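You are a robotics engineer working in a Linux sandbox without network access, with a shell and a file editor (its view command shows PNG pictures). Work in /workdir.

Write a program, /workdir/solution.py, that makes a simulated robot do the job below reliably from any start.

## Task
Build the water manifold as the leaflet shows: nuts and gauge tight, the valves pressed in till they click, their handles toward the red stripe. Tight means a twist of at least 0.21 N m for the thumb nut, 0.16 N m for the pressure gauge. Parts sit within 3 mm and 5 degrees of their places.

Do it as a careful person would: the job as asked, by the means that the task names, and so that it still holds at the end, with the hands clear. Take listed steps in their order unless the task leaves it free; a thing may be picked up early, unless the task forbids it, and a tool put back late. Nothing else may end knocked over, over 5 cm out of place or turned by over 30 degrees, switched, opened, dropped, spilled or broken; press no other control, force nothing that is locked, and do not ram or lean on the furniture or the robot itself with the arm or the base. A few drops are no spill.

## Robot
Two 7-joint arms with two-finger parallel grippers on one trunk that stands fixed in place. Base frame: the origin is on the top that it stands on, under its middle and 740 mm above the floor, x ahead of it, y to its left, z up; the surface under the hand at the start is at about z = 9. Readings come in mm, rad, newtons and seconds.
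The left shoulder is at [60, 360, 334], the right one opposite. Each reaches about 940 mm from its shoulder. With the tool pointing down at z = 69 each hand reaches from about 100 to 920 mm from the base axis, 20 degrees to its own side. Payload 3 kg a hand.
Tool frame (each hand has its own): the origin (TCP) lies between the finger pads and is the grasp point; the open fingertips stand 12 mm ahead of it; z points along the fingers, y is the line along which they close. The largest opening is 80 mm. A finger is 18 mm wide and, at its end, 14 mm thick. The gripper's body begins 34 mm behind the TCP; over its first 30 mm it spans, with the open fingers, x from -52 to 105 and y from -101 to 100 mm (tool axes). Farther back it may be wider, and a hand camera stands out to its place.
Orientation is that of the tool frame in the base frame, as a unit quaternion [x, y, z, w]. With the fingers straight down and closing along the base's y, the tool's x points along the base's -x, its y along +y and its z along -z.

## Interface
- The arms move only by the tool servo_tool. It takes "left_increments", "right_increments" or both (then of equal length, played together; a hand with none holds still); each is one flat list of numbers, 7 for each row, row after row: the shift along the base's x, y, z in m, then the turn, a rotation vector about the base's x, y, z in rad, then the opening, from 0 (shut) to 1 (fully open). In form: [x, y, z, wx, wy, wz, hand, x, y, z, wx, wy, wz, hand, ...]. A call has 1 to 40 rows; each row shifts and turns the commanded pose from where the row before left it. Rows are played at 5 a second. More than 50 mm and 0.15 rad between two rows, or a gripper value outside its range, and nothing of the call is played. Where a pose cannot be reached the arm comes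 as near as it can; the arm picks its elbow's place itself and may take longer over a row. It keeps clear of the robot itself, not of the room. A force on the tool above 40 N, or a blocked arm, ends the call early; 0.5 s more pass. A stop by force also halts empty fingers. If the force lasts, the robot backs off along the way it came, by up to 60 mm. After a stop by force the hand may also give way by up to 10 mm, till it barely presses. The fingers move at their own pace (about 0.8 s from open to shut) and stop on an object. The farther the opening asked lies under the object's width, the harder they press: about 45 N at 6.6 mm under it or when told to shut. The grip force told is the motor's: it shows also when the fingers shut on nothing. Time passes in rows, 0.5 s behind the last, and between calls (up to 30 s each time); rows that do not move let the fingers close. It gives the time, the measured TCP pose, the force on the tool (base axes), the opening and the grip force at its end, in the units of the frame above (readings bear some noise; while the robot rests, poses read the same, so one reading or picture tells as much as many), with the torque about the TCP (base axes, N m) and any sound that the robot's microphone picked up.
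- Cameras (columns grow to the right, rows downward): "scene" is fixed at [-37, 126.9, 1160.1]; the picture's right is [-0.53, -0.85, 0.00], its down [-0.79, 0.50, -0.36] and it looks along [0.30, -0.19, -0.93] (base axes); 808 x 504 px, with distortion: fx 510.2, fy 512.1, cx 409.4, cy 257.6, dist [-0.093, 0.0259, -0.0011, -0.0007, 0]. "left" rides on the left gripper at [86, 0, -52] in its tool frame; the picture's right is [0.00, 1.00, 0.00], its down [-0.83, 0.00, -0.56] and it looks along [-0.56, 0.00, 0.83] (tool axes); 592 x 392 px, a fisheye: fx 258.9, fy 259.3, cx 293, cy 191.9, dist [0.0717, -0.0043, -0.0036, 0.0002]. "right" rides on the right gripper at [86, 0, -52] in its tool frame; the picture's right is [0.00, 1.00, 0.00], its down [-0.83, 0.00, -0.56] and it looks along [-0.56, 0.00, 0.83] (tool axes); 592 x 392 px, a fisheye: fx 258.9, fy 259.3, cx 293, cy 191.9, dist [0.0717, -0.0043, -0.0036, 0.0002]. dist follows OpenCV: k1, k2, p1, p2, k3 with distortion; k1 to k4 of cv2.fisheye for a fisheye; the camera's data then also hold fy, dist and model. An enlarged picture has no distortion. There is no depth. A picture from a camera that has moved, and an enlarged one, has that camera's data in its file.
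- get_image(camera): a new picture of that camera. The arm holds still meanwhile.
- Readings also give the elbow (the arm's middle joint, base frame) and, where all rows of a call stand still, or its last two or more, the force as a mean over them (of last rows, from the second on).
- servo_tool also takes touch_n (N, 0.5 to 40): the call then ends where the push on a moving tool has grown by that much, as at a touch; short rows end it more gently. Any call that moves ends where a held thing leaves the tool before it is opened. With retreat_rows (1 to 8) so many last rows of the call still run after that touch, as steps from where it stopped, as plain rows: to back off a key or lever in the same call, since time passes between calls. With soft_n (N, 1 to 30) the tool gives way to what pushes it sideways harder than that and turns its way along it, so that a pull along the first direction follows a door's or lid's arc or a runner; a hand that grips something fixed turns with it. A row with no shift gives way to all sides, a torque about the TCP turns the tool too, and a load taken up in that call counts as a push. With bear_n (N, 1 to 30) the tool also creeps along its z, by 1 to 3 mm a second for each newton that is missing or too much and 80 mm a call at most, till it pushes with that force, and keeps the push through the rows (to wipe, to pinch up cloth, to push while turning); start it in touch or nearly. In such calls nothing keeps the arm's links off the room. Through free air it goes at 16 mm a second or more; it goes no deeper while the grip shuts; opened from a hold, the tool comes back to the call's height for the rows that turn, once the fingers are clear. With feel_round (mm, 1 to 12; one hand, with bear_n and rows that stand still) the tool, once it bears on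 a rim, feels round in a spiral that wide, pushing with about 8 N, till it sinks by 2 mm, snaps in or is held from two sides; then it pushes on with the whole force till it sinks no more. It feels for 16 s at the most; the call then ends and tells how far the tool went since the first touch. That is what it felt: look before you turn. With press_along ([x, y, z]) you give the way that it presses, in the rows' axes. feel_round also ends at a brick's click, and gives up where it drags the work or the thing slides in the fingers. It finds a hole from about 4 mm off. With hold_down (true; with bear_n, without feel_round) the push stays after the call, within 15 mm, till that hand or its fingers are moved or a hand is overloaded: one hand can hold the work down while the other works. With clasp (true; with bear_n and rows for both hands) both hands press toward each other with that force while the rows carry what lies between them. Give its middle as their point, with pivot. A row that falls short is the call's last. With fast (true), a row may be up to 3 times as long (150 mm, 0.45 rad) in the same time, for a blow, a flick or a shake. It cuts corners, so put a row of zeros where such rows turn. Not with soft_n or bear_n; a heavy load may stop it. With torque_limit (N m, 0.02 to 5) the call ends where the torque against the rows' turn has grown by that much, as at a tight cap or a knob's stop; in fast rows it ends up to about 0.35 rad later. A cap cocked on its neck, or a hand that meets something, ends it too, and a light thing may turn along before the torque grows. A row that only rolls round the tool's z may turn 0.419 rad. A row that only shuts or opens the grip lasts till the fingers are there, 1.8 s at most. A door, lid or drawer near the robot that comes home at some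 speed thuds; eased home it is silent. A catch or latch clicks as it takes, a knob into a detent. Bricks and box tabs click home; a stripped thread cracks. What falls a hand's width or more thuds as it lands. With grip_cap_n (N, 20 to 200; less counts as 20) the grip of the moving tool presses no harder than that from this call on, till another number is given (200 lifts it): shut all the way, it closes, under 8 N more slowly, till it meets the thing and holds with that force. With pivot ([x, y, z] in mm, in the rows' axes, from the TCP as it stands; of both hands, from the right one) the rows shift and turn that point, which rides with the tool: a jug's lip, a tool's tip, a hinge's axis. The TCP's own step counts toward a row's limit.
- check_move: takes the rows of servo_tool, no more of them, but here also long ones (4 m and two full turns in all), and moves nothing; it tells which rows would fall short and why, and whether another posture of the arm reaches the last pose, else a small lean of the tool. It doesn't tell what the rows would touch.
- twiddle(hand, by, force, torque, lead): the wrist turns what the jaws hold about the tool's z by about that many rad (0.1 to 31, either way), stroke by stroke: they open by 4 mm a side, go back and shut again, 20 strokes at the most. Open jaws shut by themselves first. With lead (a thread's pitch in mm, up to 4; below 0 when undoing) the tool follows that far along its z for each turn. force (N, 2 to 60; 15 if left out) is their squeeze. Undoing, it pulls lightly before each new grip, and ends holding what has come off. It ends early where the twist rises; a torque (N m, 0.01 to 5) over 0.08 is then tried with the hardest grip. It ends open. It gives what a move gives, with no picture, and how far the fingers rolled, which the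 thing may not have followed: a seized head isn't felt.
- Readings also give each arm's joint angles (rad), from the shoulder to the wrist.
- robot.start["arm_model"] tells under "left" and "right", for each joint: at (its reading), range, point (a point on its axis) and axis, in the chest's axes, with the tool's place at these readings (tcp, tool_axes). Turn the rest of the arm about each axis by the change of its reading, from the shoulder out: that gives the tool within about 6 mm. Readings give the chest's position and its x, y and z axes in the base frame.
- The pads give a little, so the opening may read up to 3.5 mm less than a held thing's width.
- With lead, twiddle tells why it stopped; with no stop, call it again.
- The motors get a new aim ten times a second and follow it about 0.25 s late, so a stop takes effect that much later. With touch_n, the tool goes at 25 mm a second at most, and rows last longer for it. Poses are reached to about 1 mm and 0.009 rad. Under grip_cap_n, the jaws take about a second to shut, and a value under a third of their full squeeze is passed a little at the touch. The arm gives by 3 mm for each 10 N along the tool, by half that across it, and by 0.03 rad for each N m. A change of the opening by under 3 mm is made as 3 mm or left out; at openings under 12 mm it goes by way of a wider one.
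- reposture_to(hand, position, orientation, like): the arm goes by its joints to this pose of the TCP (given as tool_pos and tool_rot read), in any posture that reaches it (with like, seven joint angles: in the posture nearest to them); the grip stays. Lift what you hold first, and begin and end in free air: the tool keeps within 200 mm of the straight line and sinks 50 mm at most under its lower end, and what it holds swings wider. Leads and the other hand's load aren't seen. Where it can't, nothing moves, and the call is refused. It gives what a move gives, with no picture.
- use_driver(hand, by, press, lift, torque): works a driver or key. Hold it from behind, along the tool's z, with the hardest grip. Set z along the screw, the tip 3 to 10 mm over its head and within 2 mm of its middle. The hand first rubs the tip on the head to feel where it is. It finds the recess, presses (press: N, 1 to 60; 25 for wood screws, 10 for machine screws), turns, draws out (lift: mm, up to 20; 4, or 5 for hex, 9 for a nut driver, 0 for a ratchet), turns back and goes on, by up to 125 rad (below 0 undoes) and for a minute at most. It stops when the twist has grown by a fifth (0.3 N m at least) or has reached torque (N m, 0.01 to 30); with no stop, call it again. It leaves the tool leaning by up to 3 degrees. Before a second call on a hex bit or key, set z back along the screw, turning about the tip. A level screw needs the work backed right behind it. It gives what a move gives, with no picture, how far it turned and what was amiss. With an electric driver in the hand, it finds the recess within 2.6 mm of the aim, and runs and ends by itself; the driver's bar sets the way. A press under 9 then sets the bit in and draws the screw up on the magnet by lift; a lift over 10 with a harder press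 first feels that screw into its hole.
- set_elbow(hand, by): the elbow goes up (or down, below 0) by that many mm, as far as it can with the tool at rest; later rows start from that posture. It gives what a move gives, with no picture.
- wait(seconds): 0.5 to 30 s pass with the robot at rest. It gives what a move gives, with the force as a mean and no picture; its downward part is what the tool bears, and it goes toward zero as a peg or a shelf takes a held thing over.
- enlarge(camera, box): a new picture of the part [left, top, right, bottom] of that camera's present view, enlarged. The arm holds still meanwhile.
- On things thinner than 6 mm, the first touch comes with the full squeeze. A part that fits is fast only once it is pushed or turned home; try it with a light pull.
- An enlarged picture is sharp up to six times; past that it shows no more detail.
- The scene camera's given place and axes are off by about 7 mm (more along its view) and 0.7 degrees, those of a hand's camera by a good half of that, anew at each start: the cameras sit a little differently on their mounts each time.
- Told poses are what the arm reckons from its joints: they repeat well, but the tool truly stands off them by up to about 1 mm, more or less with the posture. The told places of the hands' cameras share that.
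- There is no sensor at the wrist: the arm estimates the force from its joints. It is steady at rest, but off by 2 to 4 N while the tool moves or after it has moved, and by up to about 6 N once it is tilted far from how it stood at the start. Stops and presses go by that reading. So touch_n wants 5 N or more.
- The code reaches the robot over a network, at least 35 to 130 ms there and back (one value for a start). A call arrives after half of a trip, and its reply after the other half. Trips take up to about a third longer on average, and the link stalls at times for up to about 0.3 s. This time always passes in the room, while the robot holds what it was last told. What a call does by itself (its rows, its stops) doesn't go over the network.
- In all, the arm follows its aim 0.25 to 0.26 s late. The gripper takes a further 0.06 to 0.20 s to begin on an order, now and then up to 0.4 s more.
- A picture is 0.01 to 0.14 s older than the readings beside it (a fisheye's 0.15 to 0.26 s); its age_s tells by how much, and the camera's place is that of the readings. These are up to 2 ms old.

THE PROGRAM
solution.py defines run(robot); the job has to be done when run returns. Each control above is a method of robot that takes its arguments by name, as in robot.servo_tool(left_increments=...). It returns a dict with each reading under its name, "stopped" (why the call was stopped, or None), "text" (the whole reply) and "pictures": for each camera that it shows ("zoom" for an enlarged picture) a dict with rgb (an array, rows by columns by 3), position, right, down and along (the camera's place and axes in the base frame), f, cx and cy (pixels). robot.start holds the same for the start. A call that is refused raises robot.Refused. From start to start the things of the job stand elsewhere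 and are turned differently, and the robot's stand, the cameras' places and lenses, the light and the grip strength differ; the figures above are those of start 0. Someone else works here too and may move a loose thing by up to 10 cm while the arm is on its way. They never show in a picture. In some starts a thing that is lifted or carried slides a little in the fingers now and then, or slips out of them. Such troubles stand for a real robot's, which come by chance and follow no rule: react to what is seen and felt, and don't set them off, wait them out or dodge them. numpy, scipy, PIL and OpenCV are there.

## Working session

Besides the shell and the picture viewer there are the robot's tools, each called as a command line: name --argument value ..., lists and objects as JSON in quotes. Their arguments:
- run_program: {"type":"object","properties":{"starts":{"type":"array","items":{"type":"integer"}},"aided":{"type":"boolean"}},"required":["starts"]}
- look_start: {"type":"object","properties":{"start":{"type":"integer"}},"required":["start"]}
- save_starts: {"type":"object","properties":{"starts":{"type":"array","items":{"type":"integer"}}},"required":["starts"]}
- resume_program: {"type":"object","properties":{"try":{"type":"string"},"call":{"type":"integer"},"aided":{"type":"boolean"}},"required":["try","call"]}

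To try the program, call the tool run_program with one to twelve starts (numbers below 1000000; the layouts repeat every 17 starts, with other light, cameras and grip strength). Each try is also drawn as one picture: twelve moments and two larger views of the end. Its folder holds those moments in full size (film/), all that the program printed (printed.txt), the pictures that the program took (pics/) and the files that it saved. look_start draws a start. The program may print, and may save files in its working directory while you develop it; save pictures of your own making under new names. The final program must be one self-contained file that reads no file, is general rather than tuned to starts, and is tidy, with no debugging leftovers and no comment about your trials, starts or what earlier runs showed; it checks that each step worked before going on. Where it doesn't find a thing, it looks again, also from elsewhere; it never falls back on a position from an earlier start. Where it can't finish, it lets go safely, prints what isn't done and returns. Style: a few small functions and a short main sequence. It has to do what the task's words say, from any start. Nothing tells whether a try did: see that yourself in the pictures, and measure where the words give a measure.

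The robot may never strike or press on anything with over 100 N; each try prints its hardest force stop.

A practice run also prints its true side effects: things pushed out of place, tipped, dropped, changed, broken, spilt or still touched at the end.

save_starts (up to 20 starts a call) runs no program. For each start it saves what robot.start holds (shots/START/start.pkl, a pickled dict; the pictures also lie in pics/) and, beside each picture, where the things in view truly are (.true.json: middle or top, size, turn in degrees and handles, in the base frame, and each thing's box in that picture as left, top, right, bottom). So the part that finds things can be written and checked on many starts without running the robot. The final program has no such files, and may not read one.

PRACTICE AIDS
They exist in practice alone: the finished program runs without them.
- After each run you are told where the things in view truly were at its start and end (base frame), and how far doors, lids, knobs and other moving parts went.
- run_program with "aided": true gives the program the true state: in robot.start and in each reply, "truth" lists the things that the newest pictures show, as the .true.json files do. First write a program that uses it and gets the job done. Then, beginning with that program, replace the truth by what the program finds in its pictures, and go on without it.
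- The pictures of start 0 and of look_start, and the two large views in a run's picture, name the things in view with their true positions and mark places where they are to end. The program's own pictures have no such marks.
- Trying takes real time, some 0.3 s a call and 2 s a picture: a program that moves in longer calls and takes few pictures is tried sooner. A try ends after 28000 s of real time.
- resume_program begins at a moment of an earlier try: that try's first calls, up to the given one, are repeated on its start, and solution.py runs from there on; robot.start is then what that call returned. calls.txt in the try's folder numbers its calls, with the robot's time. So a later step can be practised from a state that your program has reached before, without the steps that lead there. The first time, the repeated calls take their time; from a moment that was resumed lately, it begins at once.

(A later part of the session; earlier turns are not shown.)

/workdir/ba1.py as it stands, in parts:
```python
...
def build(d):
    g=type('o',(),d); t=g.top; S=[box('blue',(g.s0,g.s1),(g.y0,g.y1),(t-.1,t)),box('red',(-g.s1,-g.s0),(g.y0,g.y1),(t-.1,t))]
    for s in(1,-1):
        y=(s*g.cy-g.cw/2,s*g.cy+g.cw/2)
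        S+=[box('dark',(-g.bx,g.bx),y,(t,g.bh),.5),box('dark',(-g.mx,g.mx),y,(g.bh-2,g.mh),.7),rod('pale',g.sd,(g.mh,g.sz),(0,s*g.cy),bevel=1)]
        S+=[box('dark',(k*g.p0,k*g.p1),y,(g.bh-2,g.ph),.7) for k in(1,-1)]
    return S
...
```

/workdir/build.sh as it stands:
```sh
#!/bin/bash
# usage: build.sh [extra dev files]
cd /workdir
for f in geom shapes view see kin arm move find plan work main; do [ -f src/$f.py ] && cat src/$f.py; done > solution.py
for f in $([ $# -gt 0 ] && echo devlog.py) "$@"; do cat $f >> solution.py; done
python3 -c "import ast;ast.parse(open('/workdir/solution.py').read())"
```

run_program --starts '[0,1,2,3,4,5,6,7,8,9,10,11]' --aided true

```text
start 0: the program ran to its end; ended at 1196 s after 493 calls; force stops 0; side effects: none; picture: runs/018_start0/film.png
truly, at the start (base frame, mm): hot water manifold middle [370.0, 257.0, 23.0], turned -6.0 degrees; cold water manifold middle [205.0, 161.0, 23.0], turned -7.0 degrees; clamp strap middle [382.0, 422.0, 9.0], turned -145.0 degrees; clamp strap middle [527.0, 97.0, 9.0], turned 37.0 degrees; hot outlet valve middle [202.0, -362.0, 12.0], turned 67.0 degrees; hot outlet valve middle [191.0, -231.0, 12.0], turned -109.0 degrees; hot outlet valve middle [576.0, -316.0, 12.0], turned 119.0 degrees; cold outlet valve middle [210.0, -490.0, 12.0], turned -107.0 degrees; cold outlet valve middle [522.0, -194.0, 12.0], turned -159.0 degrees; cold outlet valve middle [578.0, -493.0, 12.0], turned -16.0 degrees; thumb nut middle [476.0, -390.0, 30.0], turned -97.0 degrees; thumb nut middle [382.0, -434.0, 30.0], turned -70.0 degrees; pressure gauge middle [542.0, -69.0, 21.0], turned -37.0 degrees; manifold leaflet middle [702.0, -41.0, 133.0], turned -89.0 degrees
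truly, at the end (base frame, mm): hot water manifold middle [295.0, -77.0, 49.0], turned -90.0 degrees; cold water manifold middle [385.0, -77.0, 49.0], turned -90.0 degrees; clamp strap middle [340.0, -225.0, 55.0], turned 90.0 degrees; clamp strap middle [340.0, 45.0, 55.0], turned 89.0 degrees; hot outlet valve middle [202.0, -362.0, 12.0], turned 67.0 degrees; hot outlet valve middle [191.0, -231.0, 12.0], turned -109.0 degrees; hot outlet valve middle [576.0, -316.0, 12.0], turned 119.0 degrees; cold outlet valve middle [521.0, 30.0, 12.0], turned 90.0 degrees; cold outlet valve middle [379.0, 2.0, 91.0], turned -91.0 degrees; cold outlet valve middle [380.0, -54.0, 91.0], turned -92.0 degrees; thumb nut middle [340.0, -225.0, 73.0], turned -78.0 degrees; thumb nut middle [340.0, 45.0, 73.0], turned 33.0 degrees; pressure gauge middle [385.0, -173.0, 85.0], turned -149.0 degrees; manifold leaflet middle [702.0, -41.0, 133.0], turned -89.0 degrees
Trouble: reposture_to was refused: it found no way there; nothing moved
Trouble: reposture_to was refused: it found no way there; nothing moved
Trouble: reposture_to was refused: it found no way there; nothing moved
Trouble: reposture_to was refused: it found no way there; nothing moved
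Trouble: reposture_to was refused: it found no way there; nothing moved
Trouble: reposture_to was refused: it found no way there; nothing moved
Trouble: reposture_to was refused: it found no way there; nothing moved
Trouble: reposture_to was refused: it found no way there; nothing moved
Not done: blue valve, red valve, red valve, red valve

start 1: the program ran to its end; ended at 203 s after 111 calls; force stops 0; side effects: none; picture: runs/018_start1/film.png
truly, at the start (base frame, mm): hot water manifold middle [360.0, 647.0, 23.0], turned 0.0 degrees; cold water manifold middle [318.0, 548.0, 23.0], turned 14.0 degrees; clamp strap middle [190.0, 751.0, 9.0], turned 112.0 degrees; clamp strap middle [545.0, 765.0, 9.0], turned 158.0 degrees; hot outlet valve middle [516.0, 363.0, 12.0], turned 178.0 degrees; hot outlet valve middle [621.0, -57.0, 12.0], turned 73.0 degrees; hot outlet valve middle [426.0, -238.0, 12.0], turned 82.0 degrees; cold outlet valve middle [103.0, -45.0, 12.0], turned -164.0 degrees; cold outlet valve middle [354.0, 100.0, 34.0], turned -97.0 degrees; cold outlet valve middle [501.0, 198.0, 12.0], turned 133.0 degrees; thumb nut middle [374.0, 2.0, 30.0], turned -113.0 degrees; thumb nut middle [421.0, -68.0, 30.0], turned -121.0 degrees; pressure gauge middle [555.0, -107.0, 21.0], turned 1.0 degrees; manifold leaflet middle [703.0, 399.0, 133.0], turned -90.0 degrees
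truly, at the end (base frame, mm): hot water manifold middle [360.0, 647.0, 23.0], turned 0.0 degrees; cold water manifold middle [318.0, 548.0, 23.0], turned 14.0 degrees; clamp strap middle [190.0, 751.0, 9.0], turned 112.0 degrees; clamp strap middle [545.0, 765.0, 9.0], turned 158.0 degrees; hot outlet valve middle [516.0, 363.0, 12.0], turned 178.0 degrees; hot outlet valve middle [621.0, -57.0, 12.0], turned 73.0 degrees; hot outlet valve middle [426.0, -238.0, 12.0], turned 82.0 degrees; cold outlet valve middle [103.0, -45.0, 12.0], turned -164.0 degrees; cold outlet valve middle [354.0, 100.0, 34.0], turned -97.0 degrees; cold outlet valve middle [501.0, 198.0, 12.0], turned 133.0 degrees; thumb nut middle [374.0, 2.0, 30.0], turned -113.0 degrees; thumb nut middle [421.0, -68.0, 30.0], turned -121.0 degrees; pressure gauge middle [555.0, -107.0, 21.0], turned 1.0 degrees
Trouble: the blue bar cannot be reached
Trouble: the blue bar cannot be reached
Trouble: the blue bar cannot be reached
Trouble: the blue bar cannot be reached
Trouble: the blue bar cannot be reached
Trouble: the blue bar cannot be reached
Trouble: the blue bar cannot be reached
Trouble: the blue bar cannot be reached
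Not done: blue bar, red bar, strap, strap, nut, nut, gauge, blue valve, blue valve, blue valve, red valve, red valve, red valve

start 2: the program ran to its end; ended at 1197 s after 530 calls; force stops 1, the hardest at 51 N; side effects: none; picture: runs/018_start2/film.png
truly, at the start (base frame, mm): hot water manifold middle [295.0, 292.0, 23.0], turned -179.0 degrees; cold water manifold middle [308.0, 216.0, 23.0], turned -1.0 degrees; clamp strap middle [332.0, 498.0, 9.0], turned 84.0 degrees; clamp strap middle [585.0, 356.0, 9.0], turned -110.0 degrees; hot outlet valve middle [501.0, -257.0, 12.0], turned -30.0 degrees; hot outlet valve middle [459.0, -166.0, 18.0], turned -101.0 degrees; hot outlet valve middle [506.0, -401.0, 12.0], turned -104.0 degrees; cold outlet valve middle [518.0, -563.0, 12.0], turned -132.0 degrees; cold outlet valve middle [405.0, -543.0, 12.0], turned -57.0 degrees; cold outlet valve middle [521.0, -328.0, 12.0], turned -26.0 degrees; thumb nut middle [397.0, -331.0, 30.0], turned -98.0 degrees; thumb nut middle [403.0, -397.0, 30.0], turned -78.0 degrees; pressure gauge middle [224.0, -322.0, 21.0], turned -35.0 degrees; manifold leaflet middle [658.0, -52.0, 133.0], turned -88.0 degrees
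truly, at the end (base frame, mm): hot water manifold middle [245.0, -28.0, 49.0], turned -90.0 degrees; cold water manifold middle [335.0, -27.0, 49.0], turned -90.0 degrees; clamp strap middle [289.0, 94.0, 55.0], turned -90.0 degrees; clamp strap middle [291.0, -175.0, 55.0], turned 90.0 degrees; hot outlet valve middle [501.0, -257.0, 12.0], turned -30.0 degrees; hot outlet valve middle [460.0, -176.0, 18.0], turned -111.0 degrees; hot outlet valve middle [506.0, -401.0, 12.0], turned -104.0 degrees; cold outlet valve middle [518.0, -563.0, 12.0], turned -132.0 degrees; cold outlet valve middle [405.0, -543.0, 12.0], turned -57.0 degrees; cold outlet valve middle [521.0, -328.0, 12.0], turned -26.0 degrees; thumb nut middle [290.0, 95.0, 73.0], turned -76.0 degrees; thumb nut middle [290.0, -175.0, 73.0], turned -91.0 degrees; pressure gauge middle [489.0, -147.0, 25.0], turned 58.0 degrees
Trouble: the right arm stopped on its way: stopped (right hand): the force on the tool passed its limit at 51 N (the readings are from after the stop); the commanded pose is now the measured one
Trouble: reposture_to was refused: it found no way there; nothing moved
Trouble: reposture_to was refused: it found no way there; nothing moved
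Trouble: the gauge cannot be reached
Trouble: the gauge cannot be reached
Trouble: the gauge does not sit in its place
Trouble: the gauge has been moved
Trouble: the gauge has been moved
Trouble: the gauge has been moved
Trouble: the gauge has been moved
Trouble: the gauge was not where the fingers went
Not done: gauge, blue valve, blue valve, blue valve, red valve, red valve, red valve

start 3: the program ran to its end; ended at 196 s after 120 calls; force stops 0; side effects: none; picture: runs/018_start3/film.png
truly, at the start (base frame, mm): hot water manifold middle [417.0, 398.0, 23.0], turned -165.0 degrees; cold water manifold middle [323.0, 279.0, 23.0], turned 177.0 degrees; clamp strap middle [255.0, 550.0, 9.0], turned 170.0 degrees; clamp strap middle [477.0, 553.0, 9.0], turned 118.0 degrees; hot outlet valve middle [491.0, -141.0, 12.0], turned 100.0 degrees; hot outlet valve middle [505.0, -382.0, 12.0], turned -90.0 degrees; hot outlet valve middle [578.0, -222.0, 12.0], turned 135.0 degrees; cold outlet valve middle [219.0, -421.0, 12.0], turned 30.0 degrees; cold outlet valve middle [133.0, -140.0, 12.0], turned -13.0 degrees; cold outlet valve middle [357.0, -145.0, 34.0], turned -127.0 degrees; thumb nut middle [412.0, -245.0, 30.0], turned -91.0 degrees; thumb nut middle [425.0, -297.0, 30.0], turned -80.0 degrees; pressure gauge middle [474.0, 3.0, 21.0], turned -158.0 degrees; manifold leaflet middle [656.0, 58.0, 133.0], turned -90.0 degrees
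truly, at the end (base frame, mm): hot water manifold middle [417.0, 398.0, 23.0], turned -165.0 degrees; cold water manifold middle [323.0, 279.0, 23.0], turned 177.0 degrees; clamp strap middle [255.0, 550.0, 9.0], turned 170.0 degrees; clamp strap middle [477.0, 553.0, 9.0], turned 118.0 degrees; hot outlet valve middle [491.0, -141.0, 12.0], turned 100.0 degrees; hot outlet valve middle [505.0, -382.0, 12.0], turned -90.0 degrees; hot outlet valve middle [578.0, -222.0, 12.0], turned 135.0 degrees; cold outlet valve middle [219.0, -421.0, 12.0], turned 30.0 degrees; cold outlet valve middle [133.0, -140.0, 12.0], turned -13.0 degrees; cold outlet valve middle [357.0, -145.0, 34.0], turned -127.0 degrees; thumb nut middle [412.0, -245.0, 30.0], turned -91.0 degrees; thumb nut middle [425.0, -297.0, 30.0], turned -80.0 degrees; pressure gauge middle [474.0, 3.0, 21.0], turned -158.0 degrees
Trouble: the blue bar cannot be reached
Trouble: the blue bar cannot be reached
Trouble: the blue bar cannot be reached
Trouble: the blue bar cannot be reached
Trouble: the blue bar cannot be reached
Trouble: the blue bar cannot be reached
Trouble: the blue bar cannot be reached
Trouble: the blue bar cannot be reached
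Not done: blue bar, red bar, strap, strap, nut, nut, gauge, blue valve, blue valve, blue valve, red valve, red valve, red valve

start 4: the program ran to its end; ended at 293 s after 146 calls; force stops 0; side effects: mf hot is still touched; picture: runs/018_start4/film.png
truly, at the start (base frame, mm): hot water manifold middle [451.0, 374.0, 23.0], turned -2.0 degrees; cold water manifold middle [336.0, 260.0, 23.0], turned 0.0 degrees; clamp strap middle [306.0, 496.0, 9.0], turned 101.0 degrees; clamp strap middle [616.0, 435.0, 9.0], turned 87.0 degrees; hot outlet valve middle [526.0, -131.0, 12.0], turned 173.0 degrees; hot outlet valve middle [524.0, -479.0, 12.0], turned -176.0 degrees; hot outlet valve middle [568.0, -258.0, 12.0], turned -172.0 degrees; cold outlet valve middle [223.0, -422.0, 12.0], turned 176.0 degrees; cold outlet valve middle [589.0, -358.0, 12.0], turned -57.0 degrees; cold outlet valve middle [513.0, 57.0, 12.0], turned -95.0 degrees; thumb nut middle [435.0, -294.0, 30.0], turned -128.0 degrees; thumb nut middle [448.0, -376.0, 30.0], turned -99.0 degrees; pressure gauge middle [389.0, -500.0, 21.0], turned -175.0 degrees; manifold leaflet middle [697.0, 18.0, 133.0], turned -88.0 degrees
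truly, at the end (base frame, mm): hot water manifold middle [337.0, 82.0, 400.0], turned -45.0 degrees; cold water manifold middle [385.0, 23.0, 49.0], turned -90.0 degrees; clamp strap middle [306.0, 496.0, 9.0], turned 101.0 degrees; clamp strap middle [616.0, 435.0, 9.0], turned 87.0 degrees; hot outlet valve middle [526.0, -131.0, 12.0], turned 173.0 degrees; hot outlet valve middle [524.0, -479.0, 12.0], turned -176.0 degrees; hot outlet valve middle [568.0, -258.0, 12.0], turned -172.0 degrees; cold outlet valve middle [223.0, -422.0, 12.0], turned 176.0 degrees; cold outlet valve middle [589.0, -358.0, 12.0], turned -57.0 degrees; cold outlet valve middle [513.0, 57.0, 12.0], turned -95.0 degrees; thumb nut middle [435.0, -294.0, 30.0], turned -128.0 degrees; thumb nut middle [448.0, -376.0, 30.0], turned -99.0 degrees; pressure gauge middle [389.0, -500.0, 21.0], turned -175.0 degrees
Trouble: the blue bar has been moved
Trouble: the blue bar has been moved
Trouble: the left arm has no free way
Trouble: the left arm has no free way
Trouble: the left arm has no free way
Trouble: the left arm has no free way
Trouble: the left arm has no free way
Trouble: the left arm has no free way
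Trouble: the left arm has no free way
Trouble: the left arm has no free way
Not done: red bar, strap, strap, nut, nut, gauge, blue valve, blue valve, blue valve, red valve, red valve, red valve

start 5: the program ran to its end; ended at 1204 s after 492 calls; force stops 0; side effects: none; picture: runs/018_start5/film.png
truly, at the start (base frame, mm): hot water manifold middle [539.0, 334.0, 23.0], turned -13.0 degrees; cold water manifold middle [287.0, 56.0, 23.0], turned 0.0 degrees; clamp strap middle [300.0, 197.0, 9.0], turned -50.0 degrees; clamp strap middle [518.0, -36.0, 9.0], turned -128.0 degrees; hot outlet valve middle [519.0, -680.0, 12.0], turned -9.0 degrees; hot outlet valve middle [487.0, -312.0, 12.0], turned 41.0 degrees; hot outlet valve middle [551.0, -393.0, 12.0], turned -105.0 degrees; cold outlet valve middle [305.0, -717.0, 12.0], turned 156.0 degrees; cold outlet valve middle [202.0, -428.0, 12.0], turned 42.0 degrees; cold outlet valve middle [207.0, -247.0, 12.0], turned -107.0 degrees; thumb nut middle [462.0, -456.0, 30.0], turned -74.0 degrees; thumb nut middle [468.0, -550.0, 30.0], turned -63.0 degrees; pressure gauge middle [521.0, -166.0, 21.0], turned 131.0 degrees; manifold leaflet middle [698.0, -263.0, 133.0], turned -92.0 degrees
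truly, at the end (base frame, mm): hot water manifold middle [295.0, -177.0, 49.0], turned -90.0 degrees; cold water manifold middle [385.0, -178.0, 49.0], turned -90.0 degrees; clamp strap middle [341.0, -55.0, 55.0], turned 90.0 degrees; clamp strap middle [339.0, -325.0, 55.0], turned 90.0 degrees; hot outlet valve middle [519.0, -680.0, 12.0], turned -9.0 degrees; hot outlet valve middle [487.0, -312.0, 12.0], turned 41.0 degrees; hot outlet valve middle [551.0, -393.0, 12.0], turned -105.0 degrees; cold outlet valve middle [379.0, -99.0, 91.0], turned -90.0 degrees; cold outlet valve middle [202.0, -428.0, 12.0], turned 42.0 degrees; cold outlet valve middle [207.0, -247.0, 12.0], turned -107.0 degrees; thumb nut middle [340.0, -325.0, 73.0], turned 100.0 degrees; thumb nut middle [340.0, -55.0, 73.0], turned -22.0 degrees; pressure gauge middle [385.0, -274.0, 85.0], turned 124.0 degrees
Trouble: the left arm has no free way
Trouble: the left arm has no free way
Trouble: reposture_to was refused: it found no way there; nothing moved
Trouble: reposture_to was refused: it found no way there; nothing moved
Trouble: no camera can be brought there
Trouble: the blue valve cannot be reached
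Trouble: no camera can be brought there
Trouble: the blue valve cannot be reached
Trouble: no camera can be brought there
Trouble: the blue valve cannot be reached
Trouble: no camera can be brought there
Trouble: the blue valve cannot be reached
Trouble: no camera can be brought there
Not done: blue valve, blue valve, red valve, red valve, red valve

start 6: the program ran to its end; ended at 405 s after 242 calls; force stops 0; side effects: none; picture: runs/018_start6/film.png
truly, at the start (base frame, mm): hot water manifold middle [424.0, 422.0, 23.0], turned 3.0 degrees; cold water manifold middle [394.0, 351.0, 23.0], turned 3.0 degrees; clamp strap middle [328.0, 628.0, 9.0], turned 142.0 degrees; clamp strap middle [685.0, 505.0, 9.0], turned 74.0 degrees; hot outlet valve middle [469.0, -38.0, 12.0], turned -106.0 degrees; hot outlet valve middle [605.0, -248.0, 12.0], turned -144.0 degrees; hot outlet valve middle [225.0, -233.0, 12.0], turned 64.0 degrees; cold outlet valve middle [197.0, 101.0, 12.0], turned 61.0 degrees; cold outlet valve middle [549.0, -24.0, 12.0], turned -52.0 degrees; cold outlet valve middle [537.0, 111.0, 12.0], turned -63.0 degrees; thumb nut middle [462.0, -215.0, 30.0], turned -106.0 degrees; thumb nut middle [464.0, -294.0, 30.0], turned -103.0 degrees; pressure gauge middle [517.0, -371.0, 21.0], turned 69.0 degrees; manifold leaflet middle [708.0, 105.0, 133.0], turned -90.0 degrees
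truly, at the end (base frame, mm): hot water manifold middle [295.0, 123.0, 49.0], turned -90.0 degrees; cold water manifold middle [385.0, 122.0, 49.0], turned -90.0 degrees; clamp strap middle [160.0, -71.0, 9.0], turned 45.0 degrees; clamp strap middle [521.0, 289.0, 9.0], turned 45.0 degrees; hot outlet valve middle [469.0, -38.0, 12.0], turned -106.0 degrees; hot outlet valve middle [605.0, -248.0, 12.0], turned -144.0 degrees; hot outlet valve middle [225.0, -233.0, 12.0], turned 64.0 degrees; cold outlet valve middle [197.0, 101.0, 12.0], turned 61.0 degrees; cold outlet valve middle [549.0, -24.0, 12.0], turned -52.0 degrees; cold outlet valve middle [537.0, 111.0, 12.0], turned -63.0 degrees; thumb nut middle [462.0, -215.0, 30.0], turned -106.0 degrees; thumb nut middle [464.0, -294.0, 30.0], turned -103.0 degrees; pressure gauge middle [517.0, -371.0, 21.0], turned 69.0 degrees
Trouble: reposture_to was refused: it found no way there; nothing moved
Trouble: reposture_to was refused: it found no way there; nothing moved
Trouble: the left arm has no free way
Trouble: the left arm has no free way
Trouble: reposture_to was refused: it found no way there; nothing moved
Trouble: reposture_to was refused: it found no way there; nothing moved
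Trouble: reposture_to was refused: it found no way there; nothing moved
Trouble: reposture_to was refused: it found no way there; nothing moved
Not done: strap, strap, nut, nut, gauge, blue valve, blue valve, blue valve, red valve, red valve, red valve

start 7: the program ran to its end; ended at 422 s after 244 calls; force stops 0; side effects: none; picture: runs/018_start7/film.png
truly, at the start (base frame, mm): hot water manifold middle [382.0, 345.0, 23.0], turned 0.0 degrees; cold water manifold middle [409.0, 262.0, 23.0], turned -4.0 degrees; clamp strap middle [126.0, 499.0, 9.0], turned 89.0 degrees; clamp strap middle [422.0, 490.0, 9.0], turned 153.0 degrees; hot outlet valve middle [674.0, -268.0, 12.0], turned 52.0 degrees; hot outlet valve middle [512.0, -58.0, 12.0], turned -122.0 degrees; hot outlet valve middle [108.0, -65.0, 12.0], turned -52.0 degrees; cold outlet valve middle [223.0, -291.0, 12.0], turned -170.0 degrees; cold outlet valve middle [346.0, -527.0, 12.0], turned 83.0 degrees; cold outlet valve middle [535.0, -182.0, 12.0], turned -18.0 degrees; thumb nut middle [408.0, -380.0, 30.0], turned -120.0 degrees; thumb nut middle [473.0, -334.0, 30.0], turned -84.0 degrees; pressure gauge middle [225.0, -52.0, 21.0], turned -162.0 degrees; manifold leaflet middle [713.0, 10.0, 133.0], turned -91.0 degrees
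truly, at the end (base frame, mm): hot water manifold middle [295.0, 23.0, 49.0], turned -90.0 degrees; cold water manifold middle [385.0, 22.0, 49.0], turned -90.0 degrees; clamp strap middle [126.0, 499.0, 9.0], turned 89.0 degrees; clamp strap middle [340.0, 144.0, 56.0], turned -90.0 degrees; hot outlet valve middle [674.0, -268.0, 12.0], turned 52.0 degrees; hot outlet valve middle [512.0, -58.0, 12.0], turned -122.0 degrees; hot outlet valve middle [108.0, -65.0, 12.0], turned -52.0 degrees; cold outlet valve middle [223.0, -291.0, 12.0], turned -170.0 degrees; cold outlet valve middle [346.0, -527.0, 12.0], turned 83.0 degrees; cold outlet valve middle [535.0, -182.0, 12.0], turned -18.0 degrees; thumb nut middle [408.0, -380.0, 30.0], turned -120.0 degrees; thumb nut middle [473.0, -334.0, 30.0], turned -84.0 degrees; pressure gauge middle [225.0, -52.0, 21.0], turned -162.0 degrees
Trouble: the strap does not go in
Trouble: the strap does not go in
Trouble: no camera can be brought there
Trouble: the strap does not go in
Trouble: no camera can be brought there
Trouble: no camera can be brought there
Trouble: no camera can be brought there
Trouble: no camera can be brought there
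Trouble: no camera can be brought there
Trouble: no camera can be brought there
Trouble: no camera can be brought there
Trouble: no camera can be brought there
Trouble: no camera can be brought there
Not done: strap, nut, nut, gauge, blue valve, blue valve, blue valve, red valve, red valve, red valve

start 8: the program ran to its end; ended at 342 s after 208 calls; force stops 0; side effects: none; picture: runs/018_start8/film.png
truly, at the start (base frame, mm): hot water manifold middle [553.0, 267.0, 23.0], turned -8.0 degrees; cold water manifold middle [383.0, 165.0, 23.0], turned 3.0 degrees; clamp strap middle [211.0, 329.0, 9.0], turned -56.0 degrees; clamp strap middle [466.0, 397.0, 9.0], turned 100.0 degrees; hot outlet valve middle [503.0, -253.0, 12.0], turned -13.0 degrees; hot outlet valve middle [234.0, -316.0, 12.0], turned 52.0 degrees; cold outlet valve middle [235.0, -608.0, 12.0], turned 156.0 degrees; cold outlet valve middle [618.0, -502.0, 12.0], turned 67.0 degrees; cold outlet valve middle [119.0, -174.0, 12.0], turned -87.0 degrees; thumb nut middle [404.0, -422.0, 30.0], turned -100.0 degrees; thumb nut middle [469.0, -403.0, 30.0], turned -109.0 degrees; pressure gauge middle [157.0, -132.0, 21.0], turned -34.0 degrees; manifold leaflet middle [661.0, -108.0, 133.0], turned -79.0 degrees
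truly, at the end (base frame, mm): hot water manifold middle [295.0, -77.0, 49.0], turned -90.0 degrees; cold water manifold middle [385.0, -78.0, 49.0], turned -90.0 degrees; clamp strap middle [211.0, 329.0, 9.0], turned -56.0 degrees; clamp strap middle [466.0, 397.0, 9.0], turned 100.0 degrees; hot outlet valve middle [503.0, -253.0, 12.0], turned -13.0 degrees; hot outlet valve middle [162.0, -431.0, 12.0], turned -96.0 degrees; hot outlet valve middle [234.0, -316.0, 12.0], turned 52.0 degrees; cold outlet valve middle [618.0, -502.0, 12.0], turned 67.0 degrees; cold outlet valve middle [119.0, -174.0, 12.0], turned -87.0 degrees; thumb nut middle [404.0, -422.0, 30.0], turned -100.0 degrees; thumb nut middle [469.0, -403.0, 30.0], turned -109.0 degrees; pressure gauge middle [157.0, -132.0, 21.0], turned -34.0 degrees; manifold leaflet middle [661.0, -108.0, 133.0], turned -79.0 degrees
Trouble: the strap cannot be reached
Trouble: the strap cannot be reached
Trouble: the strap cannot be reached
Trouble: the strap cannot be reached
Trouble: the strap cannot be reached
Trouble: the strap cannot be reached
Trouble: the strap cannot be reached
Trouble: the strap cannot be reached
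Not done: strap, strap, nut, nut, gauge, blue valve, blue valve, blue valve, red valve, red valve, red valve

start 9: the program ran to its end; ended at 284 s after 126 calls; force stops 0; side effects: mf hot is still touched; picture: runs/018_start9/film.png
truly, at the start (base frame, mm): hot water manifold middle [245.0, 680.0, 23.0], turned -6.0 degrees; cold water manifold middle [366.0, 575.0, 23.0], turned -3.0 degrees; clamp strap middle [513.0, 759.0, 9.0], turned -23.0 degrees; clamp strap middle [488.0, 343.0, 9.0], turned -168.0 degrees; hot outlet valve middle [583.0, -71.0, 12.0], turned -4.0 degrees; hot outlet valve middle [517.0, 173.0, 12.0], turned 166.0 degrees; hot outlet valve middle [163.0, -107.0, 12.0], turned 98.0 degrees; cold outlet valve middle [114.0, 39.0, 12.0], turned -84.0 degrees; cold outlet valve middle [527.0, -198.0, 12.0], turned -63.0 degrees; cold outlet valve middle [185.0, -9.0, 12.0], turned 71.0 degrees; thumb nut middle [469.0, 9.0, 30.0], turned -91.0 degrees; thumb nut middle [382.0, -93.0, 30.0], turned -110.0 degrees; pressure gauge middle [229.0, 92.0, 21.0], turned 45.0 degrees; manifold leaflet middle [689.0, 304.0, 133.0], turned -88.0 degrees
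truly, at the end (base frame, mm): hot water manifold middle [448.0, 464.0, 401.0], turned -165.0 degrees; cold water manifold middle [385.0, 324.0, 49.0], turned -90.0 degrees; clamp strap middle [513.0, 759.0, 9.0], turned -23.0 degrees; clamp strap middle [488.0, 343.0, 9.0], turned -168.0 degrees; hot outlet valve middle [583.0, -71.0, 12.0], turned -4.0 degrees; hot outlet valve middle [517.0, 173.0, 12.0], turned 166.0 degrees; hot outlet valve middle [163.0, -107.0, 12.0], turned 98.0 degrees; cold outlet valve middle [114.0, 39.0, 12.0], turned -84.0 degrees; cold outlet valve middle [527.0, -198.0, 12.0], turned -63.0 degrees; cold outlet valve middle [185.0, -9.0, 12.0], turned 71.0 degrees; thumb nut middle [469.0, 9.0, 30.0], turned -91.0 degrees; thumb nut middle [382.0, -93.0, 30.0], turned -110.0 degrees; pressure gauge middle [229.0, 92.0, 21.0], turned 45.0 degrees; manifold leaflet middle [689.0, 304.0, 133.0], turned -88.0 degrees
Trouble: the left arm has no free way
Trouble: the left arm has no free way
Trouble: the left arm has no free way
Trouble: the left arm has no free way
Trouble: the left arm has no free way
Trouble: the left arm has no free way
Trouble: the left arm has no free way
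Trouble: the left arm has no free way
Not done: red bar, strap, strap, nut, nut, gauge, blue valve, blue valve, blue valve, red valve, red valve, red valve

start 10: the program ran to its end; ended at 213 s after 120 calls; force stops 0; side effects: none; picture: runs/018_start10/film.png
truly, at the start (base frame, mm): hot water manifold middle [439.0, 570.0, 23.0], turned 2.0 degrees; cold water manifold middle [377.0, 449.0, 23.0], turned -14.0 degrees; clamp strap middle [478.0, 692.0, 9.0], turned 112.0 degrees; clamp strap middle [132.0, 692.0, 9.0], turned 84.0 degrees; hot outlet valve middle [163.0, 37.0, 12.0], turned -37.0 degrees; hot outlet valve middle [158.0, -88.0, 12.0], turned 49.0 degrees; hot outlet valve middle [208.0, -274.0, 12.0], turned -72.0 degrees; cold outlet valve middle [512.0, 37.0, 12.0], turned 49.0 degrees; cold outlet valve middle [651.0, -123.0, 12.0], turned -66.0 degrees; cold outlet valve middle [251.0, -91.0, 12.0], turned 61.0 degrees; thumb nut middle [462.0, -149.0, 30.0], turned -89.0 degrees; thumb nut middle [413.0, -196.0, 30.0], turned -84.0 degrees; pressure gauge middle [525.0, -263.0, 21.0], turned 18.0 degrees; manifold leaflet middle [682.0, 236.0, 133.0], turned -94.0 degrees
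truly, at the end (base frame, mm): hot water manifold middle [439.0, 570.0, 23.0], turned 2.0 degrees; cold water manifold middle [377.0, 449.0, 23.0], turned -14.0 degrees; clamp strap middle [478.0, 692.0, 9.0], turned 112.0 degrees; clamp strap middle [132.0, 692.0, 9.0], turned 84.0 degrees; hot outlet valve middle [163.0, 37.0, 12.0], turned -37.0 degrees; hot outlet valve middle [158.0, -88.0, 12.0], turned 49.0 degrees; hot outlet valve middle [208.0, -274.0, 12.0], turned -72.0 degrees; cold outlet valve middle [512.0, 37.0, 12.0], turned 49.0 degrees; cold outlet valve middle [651.0, -123.0, 12.0], turned -66.0 degrees; cold outlet valve middle [251.0, -91.0, 12.0], turned 61.0 degrees; thumb nut middle [462.0, -149.0, 30.0], turned -89.0 degrees; thumb nut middle [413.0, -196.0, 30.0], turned -84.0 degrees; pressure gauge middle [525.0, -263.0, 21.0], turned 18.0 degrees
Trouble: the blue bar cannot be reached
Trouble: the blue bar cannot be reached
Trouble: the blue bar cannot be reached
Trouble: the blue bar cannot be reached
Trouble: the blue bar cannot be reached
Trouble: the blue bar cannot be reached
Trouble: the blue bar cannot be reached
Trouble: the blue bar cannot be reached
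Not done: blue bar, red bar, strap, strap, nut, nut, gauge, blue valve, blue valve, blue valve, red valve, red valve, red valve

start 11: the program ran to its end; ended at 185 s after 112 calls; force stops 0; side effects: none; picture: runs/018_start11/film.png
truly, at the start (base frame, mm): hot water manifold middle [203.0, 579.0, 23.0], turned 12.0 degrees; cold water manifold middle [530.0, 563.0, 23.0], turned -90.0 degrees; clamp strap middle [175.0, 693.0, 9.0], turned -100.0 degrees; clamp strap middle [388.0, 867.0, 9.0], turned 2.0 degrees; hot outlet valve middle [286.0, -195.0, 12.0], turned 13.0 degrees; hot outlet valve middle [412.0, 91.0, 28.0], turned -90.0 degrees; hot outlet valve middle [169.0, 71.0, 12.0], turned 73.0 degrees; cold outlet valve middle [402.0, -210.0, 12.0], turned -24.0 degrees; cold outlet valve middle [489.0, -165.0, 12.0], turned 155.0 degrees; cold outlet valve middle [277.0, 97.0, 12.0], turned 7.0 degrees; thumb nut middle [466.0, 11.0, 30.0], turned -72.0 degrees; thumb nut middle [486.0, -64.0, 30.0], turned -72.0 degrees; pressure gauge middle [572.0, -105.0, 21.0], turned -157.0 degrees; manifold leaflet middle [671.0, 323.0, 133.0], turned -91.0 degrees
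truly, at the end (base frame, mm): hot water manifold middle [203.0, 579.0, 23.0], turned 12.0 degrees; cold water manifold middle [530.0, 563.0, 23.0], turned -90.0 degrees; clamp strap middle [175.0, 693.0, 9.0], turned -100.0 degrees; clamp strap middle [388.0, 867.0, 9.0], turned 2.0 degrees; hot outlet valve middle [286.0, -195.0, 12.0], turned 13.0 degrees; hot outlet valve middle [412.0, 91.0, 28.0], turned -90.0 degrees; hot outlet valve middle [169.0, 71.0, 12.0], turned 73.0 degrees; cold outlet valve middle [402.0, -210.0, 12.0], turned -24.0 degrees; cold outlet valve middle [489.0, -165.0, 12.0], turned 155.0 degrees; cold outlet valve middle [277.0, 97.0, 12.0], turned 7.0 degrees; thumb nut middle [466.0, 11.0, 30.0], turned -72.0 degrees; thumb nut middle [486.0, -64.0, 30.0], turned -72.0 degrees; pressure gauge middle [572.0, -105.0, 21.0], turned -157.0 degrees
Trouble: the blue bar cannot be reached
Trouble: the blue bar cannot be reached
Trouble: the blue bar cannot be reached
Trouble: the blue bar cannot be reached
Trouble: the blue bar cannot be reached
Trouble: the blue bar cannot be reached
Trouble: the blue bar cannot be reached
Trouble: the blue bar cannot be reached
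Not done: blue bar, red bar, strap, strap, nut, nut, gauge, blue valve, blue valve, blue valve, red valve, red valve, red valve
```

```bash
cd /workdir
cat > lg.sh <<'E'
#!/bin/bash
# lg.sh start [all]
d=$(ls -d /workdir/runs/${R:-*}_start$1 | tail -1); echo $d
if [ "$2" = all ]; then cat $d/log.txt; else grep -v " repost  .*gap [0-9.]* $\| get_im \| enlarg \|servo_ .*gap [0-9.]* $" $d/log.txt; fi | sed 's/the force on the tool changed by.*/TOUCH/; s/  */ /g' | cut -c1-${W:-220}
E
for s in 0 1 2 3 4 5 6 7 8 9 10 11; do tail -40 runs/018_start$s/log.txt | grep -o "^[0-9]* [0-9]*s/[0-9]*" | tail -1; done | tr '\n' ';'; echo; for s in 1 3 10 11; do ./lg.sh $s | grep "search\|check\|pick\|calib\|fixture" | head -22; done
```

```text
476 1196s/1758;111 203s/351;513 1197s/1615;120 196s/344;146 293s/542;485 1204s/1733;236 405s/607;244 422s/652;204 342s/531;126 284s/582;120 213s/350;112 184s/304;
 # calib left 4 [ 2.43 -1.92 -2.01] [ 0.05 -0.66 -0.38] [340.44 310.21 -0.01] 0.3019020955483068
 # calib right 4 [-0.33 -0.71 3.55] [-0.22 -0.1 0.4 ] [339.82 310.19 -0.01] 0.279942666984333
 # fixture [ 63.45 -336.52 0.44] [ 0.04 0.01 -0.09]
 # fixture [268.28 91.03 0.33] [ 0.01 0.03 -0.47]
 # search red bar [360.29 655.8 18.32] [-1. 0. -0.] ev 3.13 share 0.81 q 0.45 False ERR [ 0.3 8.8 -4.7] tilt 90/0
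 # search blue bar [318.49 547.74 22.71] [ 0. -0. 1.] ev 3.18 share 0.74 q 0.65 False ERR [ 0.5 -0.3 -0.3] tilt 0/0
 # search red valve [515.24 363.82 12.32] [0. 1. 0.] ev 3.90 share 0.72 q 0.53 False ERR [-0.8 0.8 0.3] tilt 90/91
 # search red valve [ 426.61 -238.43 12.34] [-0. 1. 0.] ev 3.69 share 0.78 q 0.58 False ERR [ 0.6 -0.4 0.3] tilt 90/91
 # search red valve [632.79 -60.51 12.23] [-0. -1. 0.] ev 2.51 share 0.63 q 0.41 False ERR [11.8 -3.5 0.2] tilt 90/91
 # search blue valve [509. 206.87 12.3 ] [-0. -1. -0.] ev 2.84 share 0.57 q 0.45 False ERR [8. 8.9 0.3] tilt 90/91
 # search blue valve [353.99 99.86 33.56] [-0. -0. 1.] ev 2.54 share 0.59 q 0.59 False ERR [-0. -0.1 -0.4] tilt 0/0
 # search blue valve [ 99.98 -34.97 12.31] [-0. -1. 0.] ev 2.39 share 0.53 q 0.39 False ERR [-3. 10. 0.3] tilt 90/91
 # search gauge [ 554.56 -107.11 20.99] [0. 0. 1.] ev 1.41 share 0.91 q 0.88 False ERR [-0.4 -0.1 -0. ] tilt 0/0
 # search strap [190.32 751.57 8.46] [0. 0. 1.] ev 1.43 share 0.83 q 0.75 False ERR [ 0.3 0.6 -0.5] tilt 0/0
 # search strap [544.89 765.12 8.44] [-0. -0. 1.] ev 1.10 share 0.71 q 0.60 False ERR [-0.1 0.1 -0.6] tilt 0/0
 # search nut [373.67 1.59 29.67] [0. 0. 1.] ev 1.83 share 0.53 q 0.86 False ERR [-0.3 -0.4 -0.3] tilt 0/0
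 # search nut [420.7 -68.03 29.61] [0. 0. 1.] ev 1.68 share 0.67 q 0.89 False ERR [-0.3 -0. -0.4] tilt 0/0
 # check red bar [1.92] [2.48] q 0.28 ERR [ 0.9 8. -4.7] tilt 90/0
 # check blue bar [1.96] [2.2] q 0.83 ERR [ 0.8 0.2 -0.3] tilt 0/0
 # check red bar [1.74] [2.32] q 0.38 ERR [ 1. 8.2 -4.7] tilt 90/0
 # check blue bar [1.78] [2.08] q 0.86 ERR [ 0.7 0. -0.4] tilt 0/0
 # check red bar [1.73] [2.32] q 0.39 ERR [ 1.3 8.1 -4.7] tilt 90/0
 # calib left 4 [-3.08 -1.01 4.06] [0.04 0.26 0.16] [290.33 60.04 0.24] 0.2529678270947423
 # calib right 4 [ -1.34 -4.02 -12.94] [ 0.24 -0.07 0.09] [290.35 60.44 0.24] 0.2949185686019591
 # fixture [ 62.71 -337.17 -0.4 ] [ 0.01 0.04 -0.23]
 # fixture [271.42 -1.87 -0.31] [0. 0.03 0.17]
 # search red bar [416.36 398.34 22.45] [0. 0. 1.] ev 3.30 share 0.89 q 0.74 False ERR [-0.6 0.3 -0.6] tilt 0/0
 # search blue bar [322.6 280.4 22.49] [-0. -0. 1.] ev 3.51 share 0.78 q 0.62 False ERR [-0.4 1.4 -0.5] tilt 0/0
 # search red valve [ 578.48 -222.48 12.26] [0. 1. 0.] ev 3.71 share 0.79 q 0.61 False ERR [ 0.5 -0.5 0.3] tilt 90/91
 # search red valve [ 492.37 -140.88 12.08] [-0. 1. 0.] ev 3.61 share 0.82 q 0.63 False ERR [1.4 0.1 0.1] tilt 90/91
 # search red valve [ 504.93 -382.98 12.11] [ 0. 1. -0.] ev 2.21 share 0.85 q 0.65 False ERR [-0.1 -1. 0.1] tilt 90/91
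 # search blue valve [ 218.38 -420.61 12.28] [ 0. 1. -0.] ev 3.05 share 0.74 q 0.51 False ERR [-0.6 0.4 0.3] tilt 90/91
 # search blue valve [ 133.18 -139.94 12.32] [-0. 1. -0.] ev 2.80 share 0.67 q 0.54 False ERR [0.2 0.1 0.3] tilt 90/91
 # search blue valve [ 357.46 -144.47 33.58] [-0. -0. 1.] ev 1.89 share 0.53 q 0.52 False ERR [ 0.5 0.5 -0.4] tilt 0/0
 # search gauge [473.94 2.65 20.99] [ 0. -0. 1.] ev 1.98 share 0.89 q 0.70 False ERR [-0.1 -0.4 -0. ] tilt 0/0
 # search strap [254.26 550.47 8.54] [-0. 0. 1.] ev 1.64 share 0.84 q 0.77 False ERR [-0.7 0.5 -0.5] tilt 0/0
 # search strap [475.95 553.52 8.47] [-0. -0. 1.] ev 1.02 share 0.72 q 0.93 False ERR [-1.1 0.5 -0.5] tilt 0/0
 # search nut [ 424.9 -297.89 29.29] [ 0. -0. 1.] ev 2.14 share 0.78 q 0.77 False ERR [-0.1 -0.9 -0.7] tilt 0/0
 # search nut [ 411.93 -245.53 29.23] [ 0. -0. 1.] ev 2.07 share 0.74 q 0.73 False ERR [-0.1 -0.5 -0.8] tilt 0/0
 # check red bar [1.73] [2.] q 0.72 ERR [ 0.6 -0.3 -0.6] tilt 0/0
 # check blue bar [1.64] [2.26] q 0.76 ERR [ 0.3 0.7 -0.5] tilt 0/0
 # check red bar [1.72] [1.99] q 0.67 ERR [ 0.6 -0.3 -0.6] tilt 0/0
 # check blue bar [1.65] [2.27] q 0.72 ERR [ 0.2 0.8 -0.5] tilt 0/0
 # check red bar [1.74] [2.01] q 0.72 ERR [ 0.5 -0.3 -0.6] tilt 0/0
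 # calib left 4 [ 3.04 -5.84 -3.96] [0.05 0.36 0.17] [339.97 210.33 -0.12] 0.3279372599180566
 # calib right 4 [ 2.23 0.37 -7.66] [ 0.35 0.34 -0.02] [339.41 209.56 -0.11] 0.3479644908512523
 # fixture [ 62.58 -336.95 0.23] [ 0.01 -0.01 -0.14]
 # fixture [249.4 33.34 0.51] [ 0.02 0.04 -5.02]
 # search red bar [438.25 570.6 22.38] [ 0. -0. 1.] ev 2.75 share 0.90 q 0.79 False ERR [-0.8 0.6 -0.6] tilt 0/0
 # search blue bar [375.84 448.54 22.55] [-0. -0. 1.] ev 3.08 share 0.69 q 0.76 False ERR [-1.2 -0.5 -0.5] tilt 0/0
 # search red valve [157.89 -89.64 12.29] [ 0. 1. -0.] ev 3.63 share 0.75 q 0.46 False ERR [-0.1 -1.6 0.3] tilt 90/91
 # search red valve [162.63 35.99 12.3 ] [ 0. 1. -0.] ev 2.76 share 0.77 q 0.50 False ERR [-0.4 -1. 0.3] tilt 90/91
 # search red valve [ 206.7 -275.53 12.3 ] [-0. 1. -0.] ev 2.40 share 0.83 q 0.60 False ERR [-1.3 -1.5 0.3] tilt 90/91
 # search blue valve [250.74 -92.25 12.25] [ 0. 1. -0.] ev 4.21 share 0.68 q 0.48 False ERR [-0.3 -1.2 0.2] tilt 90/91
 # search blue valve [512.09 36.37 12.23] [-0. 1. 0.] ev 3.14 share 0.73 q 0.58 False ERR [ 0.1 -0.6 0.2] tilt 90/91
 # search blue valve [ 651.08 -123.92 12.25] [ 0. 1. -0.] ev 3.01 share 0.73 q 0.54 False ERR [ 0.1 -0.9 0.3] tilt 90/91
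 # search gauge [ 523.99 -263.6 20.85] [-0. -0. 1.] ev 1.08 share 0.94 q 0.70 False ERR [-1. -0.6 -0.2] tilt 0/0
 # search strap [477.04 692.48 8.5 ] [0. 0. 1.] ev 1.19 share 0.70 q 0.76 False ERR [-1. 0.5 -0.5] tilt 0/0
 # search strap [131.36 691.84 8.54] [-0. -0. 1.] ev 0.93 share 0.87 q 0.77 False ERR [-0.6 -0.2 -0.5] tilt 0/0
 # search nut [ 461.38 -149.67 29.44] [0. 0. 1.] ev 2.09 share 0.72 q 0.69 False ERR [-0.6 -0.7 -0.6] tilt 0/0
 # search nut [ 411.69 -197.38 29.4 ] [-0. 0. 1.] ev 2.03 share 0.76 q 0.60 False ERR [-1.3 -1.4 -0.6] tilt 0/0
 # check red bar [2.07] [2.28] q 0.83 ERR [-0.1 0.7 -0.7] tilt 0/0
 # check blue bar [1.9] [2.37] q 0.84 ERR [-0.6 0.4 -0.5] tilt 0/0
 # check red bar [2.08] [2.53] q 0.50 ERR [-0.2 0.4 -0.7] tilt 0/0
 # check blue bar [1.6] [2.31] q 0.75 ERR [-0.5 -0.3 -0.6] tilt 0/0
 # check red bar [2.14] [2.53] q 0.54 ERR [-0.3 0.5 -0.7] tilt 0/0
 # calib left 4 [0.78 5.84 6.94] [-0.54 -0.35 0.11] [339.63 309.96 -0.09] 0.3020483868449646
 # calib right 4 [-0.56 -0.17 -4.98] [ 0.11 -0.14 -0.52] [340.46 310.02 -0.09] 0.3573189933888436
 # fixture [ 61.45 -336.76 0.11] [ 0.05 0.02 -0.24]
 # fixture [235.6 13.98 0.52] [ 0.02 0.05 -1.09]
 # search red bar [202.37 578.94 22.56] [ 0. -0. 1.] ev 3.28 share 0.85 q 0.77 False ERR [-0.6 -0.1 -0.4] tilt 0/0
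 # search blue bar [529.06 562.44 22.61] [-0. -0. 1.] ev 2.97 share 0.84 q 0.74 False ERR [-0.9 -0.6 -0.4] tilt 0/0
 # search red valve [168.57 70.76 12.29] [-0. 1. -0.] ev 3.56 share 0.77 q 0.47 False ERR [-0.4 -0.2 0.3] tilt 90/91
 # search red valve [ 287.51 -207.02 12.22] [ 0. -1. -0.] ev 2.62 share 0.62 q 0.36 False ERR [ 1.5 -12. 0.2] tilt 90/91
 # search red valve [418.6 92.34 12.24] [ 0. -1. -0.] ev 1.40 share 0.22 q 0.21 False ERR [ 6.6 1.3 -15.8] tilt 90/47
 # search blue valve [277.72 85.52 12.18] [-0. -1. -0.] ev 3.20 share 0.51 q 0.37 False ERR [ 0.7 -11.5 0.2] tilt 90/91
 # search blue valve [ 487.96 -165.13 12.22] [-0. 1. 0.] ev 3.00 share 0.74 q 0.54 False ERR [-1. -0.1 0.2] tilt 90/91
 # search blue valve [ 397.09 -221.07 12.27] [-0. -1. 0.] ev 2.56 share 0.57 q 0.37 False ERR [ -4.9 -11.1 0.3] tilt 90/91
 # search gauge [ 571.33 -106. 20.92] [-0. 0. 1.] ev 1.42 share 0.90 q 0.77 False ERR [-0.7 -1. -0.1] tilt 0/0
 # search strap [174.58 693.08 8.43] [-0. 0. 1.] ev 1.61 share 0.83 q 0.67 False ERR [-0.4 0.1 -0.6] tilt 0/0
 # search strap [387.03 866.73 8.51] [-0. 0. 1.] ev 1.22 share 0.67 q 0.48 False ERR [-1. -0.3 -0.5] tilt 0/0
 # search nut [465.41 11.31 29.35] [-0. 0. 1.] ev 2.17 share 0.77 q 0.77 False ERR [-0.6 0.3 -0.6] tilt 0/0
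 # search nut [485.58 -64.04 29.28] [0. 0. 1.] ev 1.93 share 0.78 q 0.63 False ERR [-0.4 -0. -0.7] tilt 0/0
 # check blue bar [1.51] [1.74] q 0.87 ERR [-0.8 -0.2 -0.4] tilt 0/0
 # check blue bar [1.91] [2.23] q 0.85 ERR [-0.8 -0.4 -0.4] tilt 0/0
 # check blue bar [1.87] [2.16] q 0.83 ERR [-0.8 -0.8 -0.4] tilt 0/0
 # check blue bar [1.59] [2.09] q 0.85 ERR [-0.6 -0.6 -0.4] tilt 0/0
 # check blue bar [1.86] [2.13] q 0.84 ERR [-0.7 -0.8 -0.4] tilt 0/0
```

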